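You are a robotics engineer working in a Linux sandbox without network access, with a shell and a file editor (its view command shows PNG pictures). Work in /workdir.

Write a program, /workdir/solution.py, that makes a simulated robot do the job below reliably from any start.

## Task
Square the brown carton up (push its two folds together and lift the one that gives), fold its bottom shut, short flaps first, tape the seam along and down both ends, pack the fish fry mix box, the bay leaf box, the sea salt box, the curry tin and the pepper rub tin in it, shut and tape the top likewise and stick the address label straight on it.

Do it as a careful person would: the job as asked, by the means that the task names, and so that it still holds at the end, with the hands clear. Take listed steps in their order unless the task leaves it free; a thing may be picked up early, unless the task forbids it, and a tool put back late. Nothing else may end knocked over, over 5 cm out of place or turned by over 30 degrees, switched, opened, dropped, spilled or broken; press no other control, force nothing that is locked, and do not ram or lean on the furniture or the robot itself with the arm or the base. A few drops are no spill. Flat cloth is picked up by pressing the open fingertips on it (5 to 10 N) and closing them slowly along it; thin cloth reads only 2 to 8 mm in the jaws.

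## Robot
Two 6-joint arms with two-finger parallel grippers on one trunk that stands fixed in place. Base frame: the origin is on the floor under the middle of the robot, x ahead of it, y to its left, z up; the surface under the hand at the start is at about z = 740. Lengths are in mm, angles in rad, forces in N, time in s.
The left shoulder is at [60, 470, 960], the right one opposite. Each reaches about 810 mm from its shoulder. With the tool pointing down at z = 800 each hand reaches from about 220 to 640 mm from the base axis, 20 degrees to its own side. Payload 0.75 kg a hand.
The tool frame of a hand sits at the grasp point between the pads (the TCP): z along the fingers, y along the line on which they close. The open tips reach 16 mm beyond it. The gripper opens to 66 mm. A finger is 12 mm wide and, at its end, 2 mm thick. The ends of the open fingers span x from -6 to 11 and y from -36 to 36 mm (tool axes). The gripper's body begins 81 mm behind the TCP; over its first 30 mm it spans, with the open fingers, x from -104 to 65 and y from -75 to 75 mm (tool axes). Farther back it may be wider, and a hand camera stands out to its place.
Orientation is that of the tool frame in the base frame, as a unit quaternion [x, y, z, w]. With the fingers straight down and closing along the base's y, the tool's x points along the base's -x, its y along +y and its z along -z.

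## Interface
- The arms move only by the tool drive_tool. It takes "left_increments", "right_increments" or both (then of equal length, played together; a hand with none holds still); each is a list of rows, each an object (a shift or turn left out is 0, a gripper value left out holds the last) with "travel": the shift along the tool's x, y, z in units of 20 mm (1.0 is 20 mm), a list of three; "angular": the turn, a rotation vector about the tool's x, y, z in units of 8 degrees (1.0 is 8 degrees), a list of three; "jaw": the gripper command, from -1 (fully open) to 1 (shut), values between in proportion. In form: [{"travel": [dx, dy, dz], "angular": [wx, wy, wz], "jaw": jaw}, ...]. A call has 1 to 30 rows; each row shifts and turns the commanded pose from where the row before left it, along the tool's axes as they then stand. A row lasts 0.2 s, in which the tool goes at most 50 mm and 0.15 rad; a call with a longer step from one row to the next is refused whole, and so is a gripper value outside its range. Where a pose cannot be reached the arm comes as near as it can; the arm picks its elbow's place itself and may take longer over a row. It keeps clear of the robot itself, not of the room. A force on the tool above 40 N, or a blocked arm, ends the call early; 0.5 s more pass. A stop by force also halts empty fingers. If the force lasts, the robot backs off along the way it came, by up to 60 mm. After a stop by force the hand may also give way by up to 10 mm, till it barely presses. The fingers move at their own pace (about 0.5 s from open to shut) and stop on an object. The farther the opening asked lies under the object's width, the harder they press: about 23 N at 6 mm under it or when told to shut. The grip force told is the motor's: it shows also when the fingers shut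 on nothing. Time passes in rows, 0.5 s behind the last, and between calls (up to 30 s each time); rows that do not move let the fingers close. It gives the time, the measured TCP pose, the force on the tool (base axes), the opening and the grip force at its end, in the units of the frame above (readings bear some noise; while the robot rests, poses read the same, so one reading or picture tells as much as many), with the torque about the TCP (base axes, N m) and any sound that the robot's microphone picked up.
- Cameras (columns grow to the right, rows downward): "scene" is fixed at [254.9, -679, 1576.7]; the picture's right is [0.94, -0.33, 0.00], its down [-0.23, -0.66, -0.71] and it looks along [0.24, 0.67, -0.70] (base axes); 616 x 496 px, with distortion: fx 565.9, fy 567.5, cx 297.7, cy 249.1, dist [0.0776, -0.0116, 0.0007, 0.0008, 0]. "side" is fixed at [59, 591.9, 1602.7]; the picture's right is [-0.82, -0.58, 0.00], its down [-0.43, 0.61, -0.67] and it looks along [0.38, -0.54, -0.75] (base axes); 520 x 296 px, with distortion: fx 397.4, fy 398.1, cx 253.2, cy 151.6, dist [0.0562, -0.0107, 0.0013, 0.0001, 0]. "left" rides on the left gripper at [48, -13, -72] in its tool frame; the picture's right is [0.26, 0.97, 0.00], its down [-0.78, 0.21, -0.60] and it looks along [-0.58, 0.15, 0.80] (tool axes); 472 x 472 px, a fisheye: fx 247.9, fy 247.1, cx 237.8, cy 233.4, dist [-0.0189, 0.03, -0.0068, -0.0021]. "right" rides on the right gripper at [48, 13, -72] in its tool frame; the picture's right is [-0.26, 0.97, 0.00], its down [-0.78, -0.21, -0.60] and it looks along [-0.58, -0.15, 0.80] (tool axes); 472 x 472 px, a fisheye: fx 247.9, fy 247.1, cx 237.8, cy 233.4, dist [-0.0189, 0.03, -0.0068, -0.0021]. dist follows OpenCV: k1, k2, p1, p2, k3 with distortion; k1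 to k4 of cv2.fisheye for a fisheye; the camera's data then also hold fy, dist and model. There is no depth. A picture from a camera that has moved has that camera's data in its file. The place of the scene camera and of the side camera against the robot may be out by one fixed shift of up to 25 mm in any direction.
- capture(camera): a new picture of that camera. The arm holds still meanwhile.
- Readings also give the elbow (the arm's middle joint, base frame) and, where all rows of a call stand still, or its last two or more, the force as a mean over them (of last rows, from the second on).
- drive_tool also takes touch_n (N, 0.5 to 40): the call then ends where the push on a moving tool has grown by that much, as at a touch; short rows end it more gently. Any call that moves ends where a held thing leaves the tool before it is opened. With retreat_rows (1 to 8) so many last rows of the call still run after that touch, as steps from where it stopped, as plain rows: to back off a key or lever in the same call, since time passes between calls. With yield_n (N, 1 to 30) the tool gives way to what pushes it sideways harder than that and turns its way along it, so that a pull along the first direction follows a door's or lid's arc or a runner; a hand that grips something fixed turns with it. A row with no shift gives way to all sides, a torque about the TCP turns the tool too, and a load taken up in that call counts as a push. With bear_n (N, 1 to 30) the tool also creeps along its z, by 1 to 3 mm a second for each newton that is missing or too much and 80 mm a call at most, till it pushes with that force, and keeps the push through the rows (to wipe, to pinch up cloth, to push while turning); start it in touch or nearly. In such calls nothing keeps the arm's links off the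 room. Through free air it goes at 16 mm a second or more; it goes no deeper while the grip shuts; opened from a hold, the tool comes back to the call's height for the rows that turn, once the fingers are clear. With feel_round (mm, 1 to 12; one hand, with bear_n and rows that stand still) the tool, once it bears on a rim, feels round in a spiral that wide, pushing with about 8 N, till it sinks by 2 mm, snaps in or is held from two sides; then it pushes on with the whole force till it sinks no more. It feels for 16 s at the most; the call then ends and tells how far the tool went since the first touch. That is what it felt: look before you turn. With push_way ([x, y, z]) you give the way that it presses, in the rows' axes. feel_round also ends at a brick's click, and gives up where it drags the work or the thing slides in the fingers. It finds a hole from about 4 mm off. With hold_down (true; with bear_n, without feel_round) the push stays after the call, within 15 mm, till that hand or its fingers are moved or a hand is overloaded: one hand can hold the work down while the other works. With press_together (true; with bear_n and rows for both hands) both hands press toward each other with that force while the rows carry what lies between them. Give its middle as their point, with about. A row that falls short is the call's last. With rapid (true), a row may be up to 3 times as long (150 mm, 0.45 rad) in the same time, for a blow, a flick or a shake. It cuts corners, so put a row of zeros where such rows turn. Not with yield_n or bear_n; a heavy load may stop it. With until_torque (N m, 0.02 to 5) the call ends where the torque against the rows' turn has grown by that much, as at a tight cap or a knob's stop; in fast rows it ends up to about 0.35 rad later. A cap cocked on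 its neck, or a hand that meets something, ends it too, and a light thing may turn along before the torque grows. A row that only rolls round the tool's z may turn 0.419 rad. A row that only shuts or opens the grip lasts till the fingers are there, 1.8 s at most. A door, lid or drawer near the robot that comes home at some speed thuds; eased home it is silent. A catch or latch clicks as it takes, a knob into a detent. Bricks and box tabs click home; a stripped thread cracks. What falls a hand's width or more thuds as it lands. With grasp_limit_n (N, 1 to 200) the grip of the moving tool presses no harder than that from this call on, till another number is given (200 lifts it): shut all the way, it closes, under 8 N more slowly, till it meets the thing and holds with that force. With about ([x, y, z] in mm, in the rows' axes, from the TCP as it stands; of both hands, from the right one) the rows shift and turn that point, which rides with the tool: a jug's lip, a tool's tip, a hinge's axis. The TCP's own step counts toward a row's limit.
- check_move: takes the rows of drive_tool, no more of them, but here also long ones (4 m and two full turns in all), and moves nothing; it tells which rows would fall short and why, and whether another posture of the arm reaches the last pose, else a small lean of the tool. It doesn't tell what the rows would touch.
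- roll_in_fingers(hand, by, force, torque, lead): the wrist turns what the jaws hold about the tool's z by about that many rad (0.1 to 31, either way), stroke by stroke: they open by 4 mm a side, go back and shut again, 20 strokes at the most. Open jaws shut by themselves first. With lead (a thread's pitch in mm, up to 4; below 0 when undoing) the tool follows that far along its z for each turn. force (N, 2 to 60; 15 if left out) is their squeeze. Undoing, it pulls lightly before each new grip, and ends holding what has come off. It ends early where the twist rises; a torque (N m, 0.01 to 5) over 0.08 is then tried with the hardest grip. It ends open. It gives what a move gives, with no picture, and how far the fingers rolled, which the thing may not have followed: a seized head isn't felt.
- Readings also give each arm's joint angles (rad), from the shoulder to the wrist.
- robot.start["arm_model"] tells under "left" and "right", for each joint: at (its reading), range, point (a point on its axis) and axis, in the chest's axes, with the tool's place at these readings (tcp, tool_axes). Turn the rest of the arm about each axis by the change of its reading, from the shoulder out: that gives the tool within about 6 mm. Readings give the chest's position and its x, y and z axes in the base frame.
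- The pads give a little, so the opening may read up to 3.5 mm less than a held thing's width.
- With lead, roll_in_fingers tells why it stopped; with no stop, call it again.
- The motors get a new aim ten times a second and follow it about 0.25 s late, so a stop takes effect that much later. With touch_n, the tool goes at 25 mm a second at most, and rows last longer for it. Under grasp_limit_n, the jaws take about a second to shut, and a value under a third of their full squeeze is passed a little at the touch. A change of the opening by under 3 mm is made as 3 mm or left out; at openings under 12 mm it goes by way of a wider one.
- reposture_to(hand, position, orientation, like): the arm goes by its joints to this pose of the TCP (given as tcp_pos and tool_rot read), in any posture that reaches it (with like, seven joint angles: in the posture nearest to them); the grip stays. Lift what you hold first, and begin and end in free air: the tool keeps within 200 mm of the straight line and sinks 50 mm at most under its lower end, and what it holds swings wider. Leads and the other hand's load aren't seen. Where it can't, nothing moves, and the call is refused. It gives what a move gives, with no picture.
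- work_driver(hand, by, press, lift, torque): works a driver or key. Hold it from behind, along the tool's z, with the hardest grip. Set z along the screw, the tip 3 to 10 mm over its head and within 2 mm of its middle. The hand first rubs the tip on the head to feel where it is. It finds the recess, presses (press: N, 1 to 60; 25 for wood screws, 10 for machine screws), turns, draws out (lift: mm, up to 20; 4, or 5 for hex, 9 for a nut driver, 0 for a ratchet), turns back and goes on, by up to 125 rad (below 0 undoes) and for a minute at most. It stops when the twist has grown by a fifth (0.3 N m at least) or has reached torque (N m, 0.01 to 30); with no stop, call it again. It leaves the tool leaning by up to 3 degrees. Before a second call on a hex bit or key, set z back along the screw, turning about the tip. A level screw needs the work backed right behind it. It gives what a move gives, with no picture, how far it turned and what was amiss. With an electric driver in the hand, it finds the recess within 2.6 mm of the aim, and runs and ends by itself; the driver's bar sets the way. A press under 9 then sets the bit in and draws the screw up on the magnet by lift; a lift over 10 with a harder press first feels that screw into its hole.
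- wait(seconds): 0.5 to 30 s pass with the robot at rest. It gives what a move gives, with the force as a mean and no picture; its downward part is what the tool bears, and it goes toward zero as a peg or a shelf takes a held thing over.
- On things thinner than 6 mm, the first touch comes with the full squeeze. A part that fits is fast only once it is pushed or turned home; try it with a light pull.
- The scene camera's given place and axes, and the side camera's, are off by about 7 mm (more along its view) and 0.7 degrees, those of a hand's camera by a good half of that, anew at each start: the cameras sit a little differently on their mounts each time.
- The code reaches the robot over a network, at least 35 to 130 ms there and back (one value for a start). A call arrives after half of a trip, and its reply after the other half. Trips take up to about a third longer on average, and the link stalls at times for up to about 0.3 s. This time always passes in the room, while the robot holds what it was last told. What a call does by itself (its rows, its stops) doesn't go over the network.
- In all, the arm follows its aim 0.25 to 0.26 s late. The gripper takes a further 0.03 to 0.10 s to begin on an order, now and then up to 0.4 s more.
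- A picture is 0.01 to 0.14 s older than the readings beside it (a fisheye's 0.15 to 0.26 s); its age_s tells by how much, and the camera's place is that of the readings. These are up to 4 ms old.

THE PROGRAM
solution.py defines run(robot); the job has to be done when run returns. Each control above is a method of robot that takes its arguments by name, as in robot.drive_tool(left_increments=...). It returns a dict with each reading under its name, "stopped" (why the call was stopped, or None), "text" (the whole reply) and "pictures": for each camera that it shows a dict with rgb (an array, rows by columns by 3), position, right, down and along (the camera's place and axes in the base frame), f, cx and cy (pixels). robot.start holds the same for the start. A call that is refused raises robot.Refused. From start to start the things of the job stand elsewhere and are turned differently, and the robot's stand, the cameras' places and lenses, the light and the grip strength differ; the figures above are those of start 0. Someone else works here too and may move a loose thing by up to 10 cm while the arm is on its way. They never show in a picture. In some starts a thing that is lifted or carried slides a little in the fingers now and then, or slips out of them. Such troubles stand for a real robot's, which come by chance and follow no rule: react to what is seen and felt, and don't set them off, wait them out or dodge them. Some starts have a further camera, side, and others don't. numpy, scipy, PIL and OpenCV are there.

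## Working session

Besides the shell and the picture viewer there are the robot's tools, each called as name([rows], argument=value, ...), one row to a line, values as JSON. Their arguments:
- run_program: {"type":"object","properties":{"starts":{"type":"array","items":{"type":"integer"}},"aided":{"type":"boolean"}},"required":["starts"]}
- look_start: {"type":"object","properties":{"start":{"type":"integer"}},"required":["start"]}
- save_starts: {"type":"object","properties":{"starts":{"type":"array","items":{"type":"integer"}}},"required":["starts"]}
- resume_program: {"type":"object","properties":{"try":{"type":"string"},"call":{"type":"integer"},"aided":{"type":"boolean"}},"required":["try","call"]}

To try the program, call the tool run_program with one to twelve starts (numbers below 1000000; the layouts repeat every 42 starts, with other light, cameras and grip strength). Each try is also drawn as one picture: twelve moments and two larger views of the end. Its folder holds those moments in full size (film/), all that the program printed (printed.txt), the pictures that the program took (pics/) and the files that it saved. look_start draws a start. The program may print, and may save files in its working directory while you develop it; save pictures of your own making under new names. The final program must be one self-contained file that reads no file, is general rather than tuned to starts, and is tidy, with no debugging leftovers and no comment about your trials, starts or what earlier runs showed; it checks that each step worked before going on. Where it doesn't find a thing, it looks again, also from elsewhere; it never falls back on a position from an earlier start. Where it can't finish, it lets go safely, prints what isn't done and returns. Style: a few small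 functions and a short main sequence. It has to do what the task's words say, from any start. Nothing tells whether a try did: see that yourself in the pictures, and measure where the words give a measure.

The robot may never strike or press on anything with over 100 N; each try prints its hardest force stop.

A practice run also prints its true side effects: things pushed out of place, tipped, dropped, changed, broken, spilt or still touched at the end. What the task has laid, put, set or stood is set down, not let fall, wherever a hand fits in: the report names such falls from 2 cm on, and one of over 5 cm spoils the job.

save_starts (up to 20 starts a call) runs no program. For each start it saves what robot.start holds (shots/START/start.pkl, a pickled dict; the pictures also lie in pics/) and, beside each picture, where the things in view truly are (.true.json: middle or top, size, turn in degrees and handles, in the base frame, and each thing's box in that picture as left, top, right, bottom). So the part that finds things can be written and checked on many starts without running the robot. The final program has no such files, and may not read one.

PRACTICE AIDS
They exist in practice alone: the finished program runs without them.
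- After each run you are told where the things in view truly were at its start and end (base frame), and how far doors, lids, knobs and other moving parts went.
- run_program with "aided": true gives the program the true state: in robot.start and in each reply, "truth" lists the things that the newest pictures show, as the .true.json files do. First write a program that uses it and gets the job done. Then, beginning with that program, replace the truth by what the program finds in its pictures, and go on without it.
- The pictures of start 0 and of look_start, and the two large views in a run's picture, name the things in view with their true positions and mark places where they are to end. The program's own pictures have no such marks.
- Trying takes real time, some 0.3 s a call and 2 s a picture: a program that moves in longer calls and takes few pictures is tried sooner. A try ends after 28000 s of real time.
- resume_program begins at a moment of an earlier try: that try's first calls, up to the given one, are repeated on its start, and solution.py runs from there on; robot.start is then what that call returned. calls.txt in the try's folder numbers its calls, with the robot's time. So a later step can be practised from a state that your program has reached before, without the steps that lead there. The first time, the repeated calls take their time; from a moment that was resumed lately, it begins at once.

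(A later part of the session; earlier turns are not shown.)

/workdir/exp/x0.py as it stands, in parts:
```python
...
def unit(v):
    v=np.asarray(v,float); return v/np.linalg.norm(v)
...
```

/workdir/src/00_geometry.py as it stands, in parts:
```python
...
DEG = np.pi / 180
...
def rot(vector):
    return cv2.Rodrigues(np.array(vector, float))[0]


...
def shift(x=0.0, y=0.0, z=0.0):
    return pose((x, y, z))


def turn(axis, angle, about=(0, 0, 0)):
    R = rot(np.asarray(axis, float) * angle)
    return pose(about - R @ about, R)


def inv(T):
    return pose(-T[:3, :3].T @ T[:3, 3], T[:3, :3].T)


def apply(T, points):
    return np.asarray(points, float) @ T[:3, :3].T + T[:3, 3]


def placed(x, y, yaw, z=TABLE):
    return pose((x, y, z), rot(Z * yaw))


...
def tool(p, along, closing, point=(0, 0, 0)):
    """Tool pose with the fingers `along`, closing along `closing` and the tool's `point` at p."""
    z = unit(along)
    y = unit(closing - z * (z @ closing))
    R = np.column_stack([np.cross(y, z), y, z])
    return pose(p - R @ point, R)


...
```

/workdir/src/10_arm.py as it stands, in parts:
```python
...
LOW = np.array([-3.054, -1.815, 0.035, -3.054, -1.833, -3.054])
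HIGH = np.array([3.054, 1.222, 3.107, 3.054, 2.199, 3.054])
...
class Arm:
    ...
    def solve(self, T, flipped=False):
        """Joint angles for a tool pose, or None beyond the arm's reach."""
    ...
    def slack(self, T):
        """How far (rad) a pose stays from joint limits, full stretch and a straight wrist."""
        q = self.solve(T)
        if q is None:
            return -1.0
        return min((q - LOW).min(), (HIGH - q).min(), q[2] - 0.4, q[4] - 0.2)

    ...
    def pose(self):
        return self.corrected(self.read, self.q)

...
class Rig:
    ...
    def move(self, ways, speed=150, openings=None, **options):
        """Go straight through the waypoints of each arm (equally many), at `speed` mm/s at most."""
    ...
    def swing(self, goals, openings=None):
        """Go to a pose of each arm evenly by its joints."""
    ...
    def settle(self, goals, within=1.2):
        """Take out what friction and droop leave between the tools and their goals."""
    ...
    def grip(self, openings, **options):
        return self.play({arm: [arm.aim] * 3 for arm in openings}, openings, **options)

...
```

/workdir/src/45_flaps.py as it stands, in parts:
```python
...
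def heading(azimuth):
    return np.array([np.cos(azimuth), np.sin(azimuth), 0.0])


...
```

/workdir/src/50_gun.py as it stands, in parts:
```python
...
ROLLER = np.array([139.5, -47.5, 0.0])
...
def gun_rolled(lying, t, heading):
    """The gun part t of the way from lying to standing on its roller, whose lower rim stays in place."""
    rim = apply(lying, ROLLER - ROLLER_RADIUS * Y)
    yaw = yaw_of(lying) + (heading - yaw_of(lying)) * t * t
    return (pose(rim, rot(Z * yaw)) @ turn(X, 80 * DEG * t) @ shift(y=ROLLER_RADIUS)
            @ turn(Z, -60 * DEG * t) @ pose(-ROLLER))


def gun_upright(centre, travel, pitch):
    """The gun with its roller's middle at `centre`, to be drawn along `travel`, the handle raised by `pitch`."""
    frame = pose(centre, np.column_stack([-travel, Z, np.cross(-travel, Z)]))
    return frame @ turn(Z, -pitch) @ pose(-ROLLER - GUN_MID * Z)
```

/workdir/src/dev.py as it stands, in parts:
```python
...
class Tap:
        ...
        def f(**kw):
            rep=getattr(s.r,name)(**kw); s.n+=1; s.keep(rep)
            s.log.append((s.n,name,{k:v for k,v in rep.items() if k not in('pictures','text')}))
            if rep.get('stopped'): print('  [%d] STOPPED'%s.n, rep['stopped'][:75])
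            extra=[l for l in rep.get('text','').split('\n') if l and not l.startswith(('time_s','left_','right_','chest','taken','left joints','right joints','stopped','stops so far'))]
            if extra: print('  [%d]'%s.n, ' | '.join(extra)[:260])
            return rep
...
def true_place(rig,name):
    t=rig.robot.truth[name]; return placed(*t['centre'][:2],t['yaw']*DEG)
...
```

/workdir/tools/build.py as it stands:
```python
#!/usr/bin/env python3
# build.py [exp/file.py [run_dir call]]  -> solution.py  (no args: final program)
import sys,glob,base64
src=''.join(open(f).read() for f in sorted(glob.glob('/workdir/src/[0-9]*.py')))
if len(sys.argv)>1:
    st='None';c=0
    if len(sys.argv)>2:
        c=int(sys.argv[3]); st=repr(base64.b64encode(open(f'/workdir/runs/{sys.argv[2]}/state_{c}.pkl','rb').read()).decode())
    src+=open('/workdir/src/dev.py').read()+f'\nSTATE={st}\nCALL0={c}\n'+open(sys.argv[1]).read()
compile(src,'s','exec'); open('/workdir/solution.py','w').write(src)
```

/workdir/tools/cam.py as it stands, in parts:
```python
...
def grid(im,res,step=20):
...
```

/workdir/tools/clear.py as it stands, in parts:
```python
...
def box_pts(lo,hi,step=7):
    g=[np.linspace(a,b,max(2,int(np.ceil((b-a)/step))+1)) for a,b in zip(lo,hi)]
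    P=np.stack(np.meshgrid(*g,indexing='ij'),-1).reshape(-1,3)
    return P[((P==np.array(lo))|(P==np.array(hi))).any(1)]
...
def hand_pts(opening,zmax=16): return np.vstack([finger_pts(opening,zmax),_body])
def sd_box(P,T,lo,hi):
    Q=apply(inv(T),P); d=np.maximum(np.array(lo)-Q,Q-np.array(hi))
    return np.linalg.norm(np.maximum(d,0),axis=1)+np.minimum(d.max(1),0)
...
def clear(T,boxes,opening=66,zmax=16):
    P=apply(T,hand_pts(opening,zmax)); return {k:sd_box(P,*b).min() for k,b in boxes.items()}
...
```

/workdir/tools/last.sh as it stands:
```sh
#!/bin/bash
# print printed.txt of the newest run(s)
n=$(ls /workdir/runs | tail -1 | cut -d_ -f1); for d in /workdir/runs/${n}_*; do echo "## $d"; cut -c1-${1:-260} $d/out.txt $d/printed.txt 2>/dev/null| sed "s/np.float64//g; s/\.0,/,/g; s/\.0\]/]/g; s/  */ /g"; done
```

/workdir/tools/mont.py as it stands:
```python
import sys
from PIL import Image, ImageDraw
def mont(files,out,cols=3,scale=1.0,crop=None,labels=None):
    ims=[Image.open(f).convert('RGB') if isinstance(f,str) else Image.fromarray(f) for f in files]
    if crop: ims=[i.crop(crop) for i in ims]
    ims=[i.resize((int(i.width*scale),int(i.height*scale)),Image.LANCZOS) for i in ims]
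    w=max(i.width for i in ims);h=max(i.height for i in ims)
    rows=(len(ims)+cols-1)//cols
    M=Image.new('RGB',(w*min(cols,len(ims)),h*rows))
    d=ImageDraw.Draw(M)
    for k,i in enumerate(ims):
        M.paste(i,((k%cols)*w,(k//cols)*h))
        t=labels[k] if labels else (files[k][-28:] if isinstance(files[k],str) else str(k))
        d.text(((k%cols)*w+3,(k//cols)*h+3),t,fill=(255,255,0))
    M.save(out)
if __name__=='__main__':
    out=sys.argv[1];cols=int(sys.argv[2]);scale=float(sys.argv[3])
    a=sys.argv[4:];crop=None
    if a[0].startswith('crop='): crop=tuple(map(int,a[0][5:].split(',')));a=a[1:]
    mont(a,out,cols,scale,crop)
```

```bash
cd /workdir
cat > exp/gr1.py <<'E'
def true_gun(rig,Gexp):
    t=rig.robot.now.get('red tape gun')
    if not t: return None
    u=unit(np.array(t['centre'])-np.array(t['handles'][0])); return t,u
def experiment(rig,job):
    L,R=rig.arms
    rig.move({a:shift(z=150)@a.goal for a in rig.arms})
    for zt,tilt,u0 in ((29,20,-52),(19,20,-52),(18,0,-56),(21,-30,-50)):
        H=tool(np.array([u0,-14,zt]),-Z,Y)@turn(Y,tilt*DEG)
        G=true_place(rig,'red tape gun')
        rig.swing({R:shift(z=120)@G@H},openings={R:50})
        rig.move({R:shift(z=30)@G@H})
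        rig.move({R:G@H},speed=60); rig.settle({R:G@H})
        rig.grip({R:0}); H=inv(G)@R.pose; print('GRIP',zt,tilt,H[:3,3],R.opening,rig.reply['right_grip_force'])
        w=[gun_rolled(G,t,-30*DEG)@H for t in np.linspace(.1,1,10)]
        c=apply(gun_rolled(G,1,-30*DEG),ROLLER+29*Z); tr=-heading(-30*DEG)
        at=lambda dz,p:gun_upright(np.array([c[0],c[1],752+dz]),tr,p*DEG)@H
        print([round(R.slack(T),2) for T in w+[at(25,35)]])
        rig.move({R:w+[at(30,60),at(30,35)]},speed=120); u1=None
        for dz in (20,10,0,-15,-30,-45,-60,30):
            rig.move({R:at(dz,35)},speed=60); Ge=R.pose@inv(H); t,u=true_gun(rig,Ge); u=u@Ge[:3,:3]
            print(dz,'z %.0f'%(apply(Ge,ROLLER+29*Z)[2]-752),'M',(Ge[:3,:3].T@rig.reply['right_torque']*100).round(),'Fz',R.force[2],'twist %.0f %.0f'%(np.arctan2(u[1],u[0])/DEG,np.arcsin(u[2])/DEG),t['tilt'],R.opening)
        rig.move({R:[at(30,60)]+w[::-1]+[G@H]},speed=120); rig.grip({R:50}); rig.move({R:shift(z=100)@R.goal})
E
python3 tools/build.py exp/gr1.py 006_start27 39
```

```text
(no output)
```

resume_program(try="006_start27", call=39, aided=true)

```text
start 27: the program ran to its end; ended at 172 s after 79 calls; force stops 0; side effects: parcel gun is still touched; picture: runs/060_start27/film.png
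truly, at the start (base frame, mm): brown carton middle [395.0, -45.0, 742.0], turned -90.0 degrees; fish fry mix box middle [375.0, 275.0, 772.0], turned 135.0 degrees; brown carton inside top [350.0, -45.0, 828.0], turned -90.0 degrees; bay leaf box middle [482.0, 306.0, 767.0], turned 135.0 degrees; sea salt box middle [483.0, 446.0, 769.0], turned 135.0 degrees; curry tin middle [412.0, 383.0, 772.0], turned 132.0 degrees; pepper rub tin middle [554.0, 368.0, 772.0], turned 132.0 degrees; address label middle [639.0, -430.0, 815.0], turned -90.0 degrees; brown carton front bottom flap middle [301.0, -45.0, 742.0], turned to 0.0 degrees (shut 90.0, open 0.0); brown carton left bottom flap middle [305.0, -10.0, 749.0], turned to 0.0 degrees (shut 90.0, open 0.0); brown carton left wall middle [395.0, -10.0, 749.0], turned to 2.0 degrees (shut 90.0, open 0.0); brown carton back bottom flap middle [301.0, -215.0, 752.0], turned to 0.0 degrees (shut 90.0, open 0.0); brown carton back wall middle [395.0, -215.0, 752.0], turned to 178.0 degrees (shut 90.0, open 0.0); seasoning board middle [445.0, 339.0, 746.0], turned 132.0 degrees; brown carton left top flap middle [485.0, -10.0, 749.0], turned to 0.0 degrees (shut 90.0, open 0.0); brown carton front top flap middle [489.0, -45.0, 742.0], turned to 0.0 degrees (shut 90.0, open 0.0)
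truly, at the end (base frame, mm): brown carton middle [395.0, -45.0, 742.0], turned -90.0 degrees; fish fry mix box middle [375.0, 275.0, 772.0], turned 135.0 degrees; brown carton inside top [350.0, -45.0, 828.0], turned -90.0 degrees; bay leaf box middle [482.0, 306.0, 767.0], turned 135.0 degrees; sea salt box middle [483.0, 446.0, 769.0], turned 135.0 degrees; curry tin middle [412.0, 383.0, 772.0], turned 132.0 degrees; pepper rub tin middle [554.0, 368.0, 772.0], turned 132.0 degrees; address label middle [640.0, -431.0, 815.0], turned -89.0 degrees; red tape gun middle [435.0, -408.0, 769.0], turned -9.0 degrees; brown carton right wall middle [395.0, -250.0, 745.0], turned to 2.0 degrees (shut 90.0, open 0.0); brown carton right top flap middle [485.0, -250.0, 745.0], turned to -0.0 degrees (shut 90.0, open 0.0); brown carton back wall middle [395.0, -215.0, 752.0], turned to 178.0 degrees (shut 90.0, open 0.0); brown carton back bottom flap middle [301.0, -215.0, 752.0], turned to 0.0 degrees (shut 90.0, open 0.0); brown carton back top flap middle [489.0, -215.0, 752.0], turned to 0.0 degrees (shut 90.0, open 0.0); label feeder middle [666.0, -430.0, 777.0], turned -89.0 degrees; brown carton front bottom flap middle [301.0, -45.0, 742.0], turned to 0.0 degrees (shut 90.0, open 0.0)
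truly, parts that move: brown carton front bottom flap turns from 90 (shut) to 0 (open) degrees: 0 at the start, 0 to 0 on the way, 0 at the end; brown carton left bottom flap turns from 90 (shut) to 0 (open) degrees: 0 at the start, 0 to 0 on the way, 0 at the end; brown carton left wall turns from 90 (shut) to 0 (open) degrees: 2 at the start, 2 to 2 on the way, 2 at the end; brown carton back bottom flap turns from 90 (shut) to 0 (open) degrees: 0 at the start, 0 to 0 on the way, 0 at the end; brown carton back wall turns from 90 (shut) to 0 (open) degrees: 178 at the start, 178 to 178 on the way, 178 at the end; brown carton left top flap turns from 90 (shut) to 0 (open) degrees: 0 at the start, 0 to 0 on the way, 0 at the end; brown carton front top flap turns from 90 (shut) to 0 (open) degrees: 0 at the start, 0 to 0 on the way, 0 at the end; brown carton back top flap turns from 90 (shut) to 0 (open) degrees: 0 at the start, 0 to 0 on the way, 0 at the end
```

```bash
cd /workdir && tools/last.sh
```

```text
## /workdir/runs/060_start27
GRIP 29 20 [-53.5 -14.1 27.6] 21.6 25.3
[(0.75), (0.75), (0.75), (0.73), (0.71), (0.69), (0.65), (0.59), (0.52), (0.45), (0.32)]
20 z 15 M [ 7. 7. -46.] Fz -0.3 twist 10 2 89 21.6
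10 z 4 M [ 9. 7. -45.] Fz 1.3 twist 9 1 89 21.6
0 z -0 M [ 1. -4. 16.] Fz 4.4 twist 10 2 90 21.9
-15 z -10 M [ 1. 2. 50.] Fz 7.2 twist 14 2 90 22.3
-30 z -25 M [ 0. 2. 68.] Fz 7.7 twist 19 2 91 23.7
-45 z -37 M [ 1. -9. 82.] Fz 8.4 twist 24 -0 95 25.3
-60 z -46 M [ -97. -213. 158.] Fz 22.1 twist 26 -1 99 26.2
30 z 14 M [-19. -13. -16.] Fz -10.8 twist 10 -1 92 21.9
GRIP 19 20 [-53.7 -14.2 16.9] 21.6 24.7
[(0.71), (0.71), (0.71), (0.7), (0.68), (0.66), (0.64), (0.61), (0.56), (0.49), (0.35)]
20 z 15 M [ 11. 10. -45.] Fz 0.2 twist 10 1 88 21.6
10 z 4 M [ 7. 1. -33.] Fz 2.4 twist 10 1 89 21.6
0 z 1 M [ -6. -14. 39.] Fz 5.6 twist 10 -0 90 21.9
-15 z -9 M [ -7. -11. 70.] Fz 7.7 twist 14 -1 90 22.3
-30 z -23 M [ 1. -11. 89.] Fz 8.4 twist 20 -3 93 23.9
-45 z -37 M [12. -8. 98.] Fz 7.9 twist 24 -6 98 25.3
-60 z -44 M [ -5. -125. 207.] Fz 17.3 twist 26 -7 100 26.0
30 z 14 M [-17. -12. -18.] Fz -11.3 twist 9 -9 101 21.9
GRIP 18 0 [-57. -13.4 17.2] 21.6 25.3
[(0.35), (0.42), (0.52), (0.62), (0.72), (0.81), (0.85), (0.83), (0.79), (0.76), (0.66)]
20 z 14 M [-13. -7. -40.] Fz -0.2 twist 10 3 86 20.9
10 z 3 M [-11. -12. -40.] Fz -0.8 twist 9 3 86 20.9
0 z -2 M [-15. -10. 20.] Fz 4.9 twist 10 2 87 20.9
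-15 z -11 M [-10. -5. 54.] Fz 6.8 twist 13 3 87 21.6
-30 z -24 M [-9. -0. 73.] Fz 6.9 twist 18 3 87 22.3
-45 z -37 M [ -9. -11. 84.] Fz 8.5 twist 22 2 89 23.9
-60 z -51 M [-22. -27. 107.] Fz 8.8 twist 27 1 91 25.5
30 z 16 M [ 14. 10. -18.] Fz -10.8 twist 10 3 90 19.6
GRIP 21 -30 [-50.4 -14.1 20. ] 21.6 24.9
[(0.04), (-0.04), (-0.08), (-0.06), (0.03), (0.14), (0.25), (0.36), (0.46), (0.56), (0.56)]
 [107] right hand out of reach, approached as far as the arm can: row 2 (row 2: joint 6 at its end (1 is at the shoulder); short by 4.0 mm and 0.052 rad)
 [108] right hand out of reach, approached as far as the arm can: row 1 (row 1: joint 6 at its end (1 is at the shoulder); short by 4.0 mm and 0.052 rad)
20 z 12 M [-73. 16. 80.] Fz -2.9 twist 10 1 3 21.6
 [109] right hand out of reach, approached as far as the arm can: row 1 (row 1: joint 6 at its end (1 is at the shoulder); short by 4.0 mm and 0.052 rad)
10 z 13 M [-63. -13. 85.] Fz -3.9 twist 10 1 4 21.6
 [110] right hand out of reach, approached as far as the arm can: row 1 (row 1: joint 6 at its end (1 is at the shoulder); short by 3.0 mm and 0.052 rad)
0 z 13 M [-59. -11. 82.] Fz -4.2 twist 10 1 4 21.6
 [111] right hand out of reach, approached as far as the arm can: row 1 (row 1: joint 6 at its end (1 is at the shoulder); short by 2.0 mm and 0.052 rad)
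-15 z 14 M [-54. -16. 79.] Fz -4.2 twist 10 0 5 21.6
 [112] right hand out of reach, approached as far as the arm can: row 1 (row 1: joint 6 at its end (1 is at the shoulder); short by 3.0 mm and 0.052 rad)
-30 z 15 M [-75. -18. 99.] Fz -0.4 twist 10 1 5 21.6
 [113] right hand out of reach, approached as far as the arm can: row 1 (row 1: joint 6 at its end (1 is at the shoulder); short by 2.0 mm and 0.052 rad)
-45 z 15 M [-84. -6. 117.] Fz -0.9 twist 10 0 5 21.6
 [114] right hand out of reach, approached as far as the arm can: row 1 (row 1: joint 6 at its end (1 is at the shoulder); short by 2.0 mm and 0.052 rad)
-60 z 16 M [-62. -14. 92.] Fz -2.3 twist 9 0 6 21.6
 [115] right hand out of reach, approached as far as the arm can: row 1 (row 1: joint 6 at its end (1 is at the shoulder); short by 4.0 mm and 0.052 rad)
30 z 17 M [-51. -10. 62.] Fz -2.0 twist 10 -0 7 21.6
 [116] right hand out of reach, approached as far as the arm can: row 1 (row 1: joint 6 at its end (1 is at the shoulder); short by 7.0 mm and 0.07 rad)
 [118] right hand out of reach, approached as far as the arm can: row 1 (row 1: the arm can't take that pose from this posture; short by 14.0 mm and 0.0 rad)
== CHECKPOINT end call 118 t 171.6
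```

```bash
cd /workdir && cat > tools/gunsearch.py <<'E'
exec(open('/workdir/tools/lib.py').read()); exec(open('/workdir/tools/clear.py').read())
R=AR
def grip(cam,lean,u0=-52,z0=22):
    # cam=+1: camera toward handle end (natural); -1: toward nose. lean>0: wrist toward handle end
    d=np.array([np.sin(lean*DEG),0,-np.cos(lean*DEG)])
    return tool(np.array([u0,-14,z0]),d,cam*Y)
def qslack(q):
    return min((q-LOW).min(),(HIGH-q).min(),q[2]-0.4,abs(q[4])-0.2)
def pslack(Ts,flipped):
    qs=[R.solve(T,flipped) for T in Ts]
    if any(q is None for q in qs): return -1
    qs=np.array(qs)
    if np.abs(np.diff(qs,axis=0)).max()>2.0: return -0.5
    return min(qslack(q) for q in qs)
def tape_path(B,H,p1=100,p2=28,n=3):
    key=np.array([(-150,-5,p1),(-136,60,p1),(-110,64,85),(0,64,70),(120,64,40),(136,45,p2),(130,-5,p2),(136,-5,62)],float)
    P=np.vstack([np.linspace(a,b,n,endpoint=False) for a,b in zip(key,key[1:])]+[key[-1:]])
    return [gun_upright(apply(B,(x,0,z)),B[:3,0],p*DEG)@H for x,z,p in P]
HP=hand_pts(22)[::3]
GP=np.vstack([box_pts((-153,-26,14),(-35,-2,44),15),np.array([(32+52*np.cos(a),10.5+52*np.sin(a),z) for a in np.arange(0,6.28,.3) for z in(0,58)])])
def stand_clear(Ts,H):
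    m=1e9
    for T in Ts:
        P=np.vstack([apply(T,HP),apply(T@inv(H),GP)]); m=min(m,np.maximum(P[:,0]-172,P[:,2]-836).min(),P[:,2].min()-740+20)
    return m
if __name__=='__main__':
  for cam in(1,-1):
    for lean in(-20,0,25,45):
      H=grip(cam,lean)
      pick=[[round(pslack([placed(413,-445,y*DEG)@H],f),1) for y in(-25,0,25)] for f in(False,True)]
      print('cam',cam,'lean',lean,'pick',pick)
      for f in(False,True):
        row=[]
        for az in range(0,360,15):
            best=max((min(pslack(tape_path(placed(x,y,az*DEG,z),H),f) for z in(875.5,792.5)),x,y) for x in(380,440) for y in(-130,-50))
            if best[0]>0.05: row.append('%d:%.2f(%d,%d)'%(az,*best))
        print('    flipped' if f else '    normal ',' '.join(row))
E
python3 tools/gunsearch.py | sed 's/np.float64//g'
```

```text
Traceback (most recent call last):
  File "/workdir/tools/gunsearch.py", line 30, in <module>
    pick=[[round(pslack([placed(413,-445,y*DEG)@H],f),1) for y in(-25,0,25)] for f in(False,True)]
                 ~~~~~~^^^^^^^^^^^^^^^^^^^^^^^^^^^^^^
  File "/workdir/tools/gunsearch.py", line 13, in pslack
    if np.abs(np.diff(qs,axis=0)).max()>2.0: return -0.5
       ~~~~~~~~~~~~~~~~~~~~~~~~~~~~~~^^
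ValueError: zero-size array to reduction operation maximum which has no identity
```

```bash
cd /workdir && sed -i 's/if np.abs(np.diff(qs,axis=0)).max()>2.0/if len(qs)>1 and np.abs(np.diff(qs,axis=0)).max()>2.0/' tools/gunsearch.py && python3 tools/gunsearch.py | sed 's/np.float64//g'
```

```text
cam 1 lean -20 pick [[(0.7), (0.7), (0.7)], [(0.1), (-0.1), (0.1)]]
    normal  105:0.15(380,-130) 165:0.19(440,-130) 180:0.17(380,-130)
    flipped 
cam 1 lean 0 pick [[(0.3), (0.3), (0.3)], [(-0.1), (-0.1), (-0.1)]]
    normal  105:0.07(380,-130) 180:0.12(380,-130)
    flipped 
cam 1 lean 25 pick [[(0.1), (-0.0), (0.1)], [(0.1), (-0.0), (0.1)]]
    normal  
    flipped 
cam 1 lean 45 pick [[(-0.0), (-0.1), (-0.1)], [(0.5), (0.3), (0.5)]]
    normal  
    flipped 
cam -1 lean -20 pick [[(0.2), (-0.1), (0.2)], [(0.1), (-0.1), (0.1)]]
    normal  
    flipped 105:0.17(440,-130) 120:0.32(440,-130) 135:0.42(440,-130) 150:0.44(380,-50) 165:0.30(380,-50)
cam -1 lean 0 pick [[(0.3), (-0.1), (0.3)], [(-0.1), (-0.1), (-0.1)]]
    normal  
    flipped 105:0.10(380,-130) 120:0.26(380,-130) 135:0.26(380,-130) 150:0.32(440,-130) 165:0.38(380,-130) 180:0.16(380,-130)
cam -1 lean 25 pick [[(0.1), (-0.0), (0.1)], [(0.1), (-0.0), (0.1)]]
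    normal  
    flipped 
cam -1 lean 45 pick [[(0.5), (-0.0), (0.5)], [(-0.0), (-0.1), (-0.1)]]
    normal  135:0.36(440,-130) 150:0.35(380,-50)
    flipped 
```

```bash
cd /workdir && cat > /tmp/a.py <<'E'
__name__='x'; exec(open('tools/gunsearch.py').read())
for lean in (35,40,45,50):
  H=grip(-1,lean)
  for y0 in (-40,-25,-15,15,25):
    G=placed(413,-445,y0*DEG)
    w=[gun_rolled(G,t,-35*DEG)@H for t in np.linspace(0,1,11)]
    print(lean,y0,[round(R.slack(T),1) for T in w],R.solve(w[0])[3:],R.solve(w[-1])[3:])
  P=apply(H,hand_pts(22)); print('   lowest',P[:,2].min(), 'body lowest',apply(H,_body)[:,2].min(),'to handle',sd_box(apply(H,_body),np.eye(4),(-153,-26,14),(-35,-2,44)).min())
E
python3 /tmp/a.py | sed 's/np.float64//g; s/[()]//g'
```

```text
35 -40 [0.4, 0.3, 0.3, 0.2, 0.1, 0.0, -0.1, -0.1, 0.2, 0.4, 0.4] [-1.53  0.57 -0.48] [ 1.23  0.84 -2.69]
35 -25 [0.3, 0.3, 0.2, 0.1, 0.0, -0.1, -0.1, 0.0, 0.2, 0.4, 0.4] [-2.07  0.51 -0.27] [ 1.26  0.76 -2.62]
35 -15 [0.3, 0.2, 0.2, 0.1, -0.1, -0.2, -0.1, 0.1, 0.2, 0.4, 0.5] [-2.48  0.5  -0.14] [ 1.28  0.7  -2.58]
35 15 [0.3, 0.3, 0.2, 0.1, 0.1, 0.1, -0.0, 0.2, 0.3, 0.3, 0.3] [2.62 0.49 0.12] [ 1.35  0.53 -2.48]
35 25 [0.3, 0.3, 0.2, 0.2, 0.2, 0.2, 0.1, 0.1, 0.3, 0.3, 0.3] [2.21 0.48 0.26] [ 1.38  0.46 -2.45]
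   lowest 7.17283798232299 body lowest 36.07173460550047 to handle 14.41123710014039
40 -40 [0.5, 0.4, 0.4, 0.3, 0.3, 0.1, 0.0, -0.1, 0.0, 0.3, 0.5] [-1.61  0.66 -0.34] [ 1.15  0.74 -2.58]
40 -25 [0.4, 0.4, 0.3, 0.2, 0.1, 0.0, -0.1, -0.1, 0.1, 0.3, 0.5] [-2.15  0.63 -0.14] [ 1.17  0.66 -2.5 ]
40 -15 [0.4, 0.4, 0.3, 0.2, 0.1, -0.1, -0.2, -0.0, 0.1, 0.3, 0.4] [-2.52  0.66 -0.04] [ 1.17  0.61 -2.45]
40 15 [0.4, 0.4, 0.3, 0.2, 0.1, 0.0, 0.0, 0.1, 0.2, 0.2, 0.2] [2.66 0.65 0.04] [ 1.16  0.44 -2.27]
40 25 [0.4, 0.4, 0.3, 0.3, 0.2, 0.1, 0.1, 0.1, 0.2, 0.2, 0.2] [2.28 0.62 0.13] [ 1.15  0.38 -2.2 ]
   lowest 7.814926081036731 body lowest 24.09408847330793 to handle 8.579035455930375
45 -40 [0.6, 0.5, 0.5, 0.4, 0.4, 0.3, 0.1, -0.0, -0.0, 0.2, 0.4] [-1.66  0.76 -0.23] [ 1.05  0.65 -2.45]
45 -25 [0.5, 0.5, 0.4, 0.4, 0.3, 0.1, 0.0, -0.1, 0.0, 0.2, 0.4] [-2.18  0.77 -0.04] [ 1.04  0.58 -2.35]
45 -15 [0.4, 0.4, 0.4, 0.3, 0.2, 0.1, -0.1, -0.1, 0.0, 0.2, 0.3] [-2.54  0.82  0.03] [ 1.02  0.53 -2.27]
45 15 [0.4, 0.3, 0.3, 0.2, 0.1, -0.0, -0.1, -0.0, 0.1, 0.2, 0.2] [ 2.67  0.82 -0.02] [ 0.89  0.38 -1.98]
45 25 [0.5, 0.4, 0.4, 0.3, 0.2, 0.0, -0.0, 0.0, 0.1, 0.1, 0.1] [2.32 0.76 0.04] [ 0.82  0.33 -1.85]
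   lowest 8.564971157455597 body lowest 12.100505063388342 to handle 3.7053099379561028
50 -40 [0.6, 0.6, 0.6, 0.6, 0.5, 0.4, 0.3, 0.1, 0.0, 0.1, 0.4] [-1.69  0.85 -0.15] [ 0.9   0.57 -2.27]
50 -25 [0.4, 0.5, 0.5, 0.5, 0.4, 0.3, 0.1, 0.0, 0.0, 0.1, 0.3] [-2.18  0.9   0.04] [ 0.85  0.5  -2.14]
50 -15 [0.4, 0.4, 0.4, 0.5, 0.3, 0.2, 0.1, -0.0, 0.0, 0.1, 0.3] [-2.54  0.98  0.1 ] [ 0.8   0.46 -2.03]
50 15 [0.4, 0.3, 0.2, 0.1, -0.1, 0.0, -0.2, -0.1, 0.0, 0.1, 0.2] [ 2.67  0.99 -0.08] [ 0.56  0.36 -1.62]
50 25 [0.4, 0.4, 0.4, 0.4, 0.3, 0.1, -0.1, -0.1, 0.0, 0.1, 0.1] [ 2.33  0.9  -0.04] [ 0.43  0.33 -1.45]
   lowest 0.18226278741483526 body lowest 0.18226278741483526 to handle 4.513312652294189
```

```bash
cd /workdir && cat > /tmp/a.py <<'E'
__name__='x'; exec(open('tools/gunsearch.py').read())
def rolled(G,roll,pitch,yaw):
    rim=apply(G,ROLLER-12*Y)
    return pose(rim,rot(Z*yaw*DEG))@turn(X,roll*DEG)@shift(y=12)@turn(Z,-pitch*DEG)@pose(-ROLLER)
H=grip(-1,45)
for y0 in (-25,-40):
 G=placed(413,-445,y0*DEG)
 for yaw in (-70,-55,-40,-20,0):
  for p in (35,60):
    w=[rolled(G,90*t,p*t,y0+(yaw-y0)*t)@H for t in np.linspace(0,1,11)]
    print(y0,yaw,p,[round(R.slack(T),1) for T in w],round(R.slack(rolled(G,90,20,yaw)@H),1))
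E
python3 /tmp/a.py | sed 's/np.float64//g; s/[()]//g'
```

```text
-25 -70 35 [0.5, 0.5, 0.5, 0.5, 0.4, 0.4, 0.4, 0.5, 0.5, 0.6, 0.6] 0.6
-25 -70 60 [0.5, 0.5, 0.5, 0.4, 0.4, 0.4, 0.3, 0.2, 0.1, -0.0, -0.1] 0.6
-25 -55 35 [0.5, 0.5, 0.5, 0.5, 0.4, 0.4, 0.4, 0.4, 0.4, 0.3, 0.2] 0.3
-25 -55 60 [0.5, 0.5, 0.4, 0.4, 0.3, 0.2, 0.1, 0.0, -0.1, -0.1, 0.1] 0.3
-25 -40 35 [0.5, 0.5, 0.5, 0.5, 0.4, 0.4, 0.3, 0.1, 0.0, 0.3, 0.3] 0.2
-25 -40 60 [0.5, 0.5, 0.4, 0.4, 0.3, 0.1, -0.0, -0.2, -0.0, 0.2, 0.4] 0.2
-25 -20 35 [0.5, 0.4, 0.4, 0.4, 0.2, -0.1, 0.2, 0.3, 0.4, 0.4, 0.5] 0.4
-25 -20 60 [0.5, 0.5, 0.4, 0.3, 0.2, 0.0, -0.1, -0.0, 0.1, 0.2, 0.3] 0.4
-25 0 35 [0.5, 0.4, 0.3, 0.1, 0.1, 0.3, 0.3, 0.4, 0.6, 0.6, 0.4] 0.7
-25 0 60 [0.5, 0.4, 0.4, 0.3, 0.2, 0.0, 0.1, 0.1, -0.1, 0.1, 0.2] 0.7
-40 -70 35 [0.6, 0.5, 0.5, 0.5, 0.5, 0.5, 0.5, 0.5, 0.5, 0.5, 0.4] 0.5
-40 -70 60 [0.6, 0.5, 0.5, 0.5, 0.5, 0.4, 0.3, 0.2, 0.1, -0.1, -0.1] 0.5
-40 -55 35 [0.6, 0.5, 0.5, 0.5, 0.5, 0.5, 0.5, 0.5, 0.4, 0.3, 0.0] 0.2
-40 -55 60 [0.6, 0.5, 0.5, 0.5, 0.4, 0.3, 0.2, 0.1, -0.1, -0.0, 0.2] 0.2
-40 -40 35 [0.6, 0.5, 0.5, 0.5, 0.5, 0.4, 0.4, 0.2, 0.0, 0.2, 0.2] 0.1
-40 -40 60 [0.6, 0.5, 0.5, 0.4, 0.3, 0.2, 0.1, -0.1, 0.0, 0.3, 0.3] 0.1
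-40 -20 35 [0.6, 0.5, 0.5, 0.4, 0.3, 0.2, 0.0, 0.2, 0.3, 0.4, 0.5] 0.4
-40 -20 60 [0.6, 0.5, 0.5, 0.4, 0.3, 0.1, -0.1, -0.0, 0.1, 0.2, 0.2] 0.4
-40 0 35 [0.6, 0.5, 0.4, 0.3, 0.1, 0.2, 0.2, 0.3, 0.5, 0.7, 0.5] 0.7
-40 0 60 [0.6, 0.5, 0.5, 0.4, 0.2, 0.0, 0.1, 0.1, -0.1, 0.0, 0.1] 0.7
```

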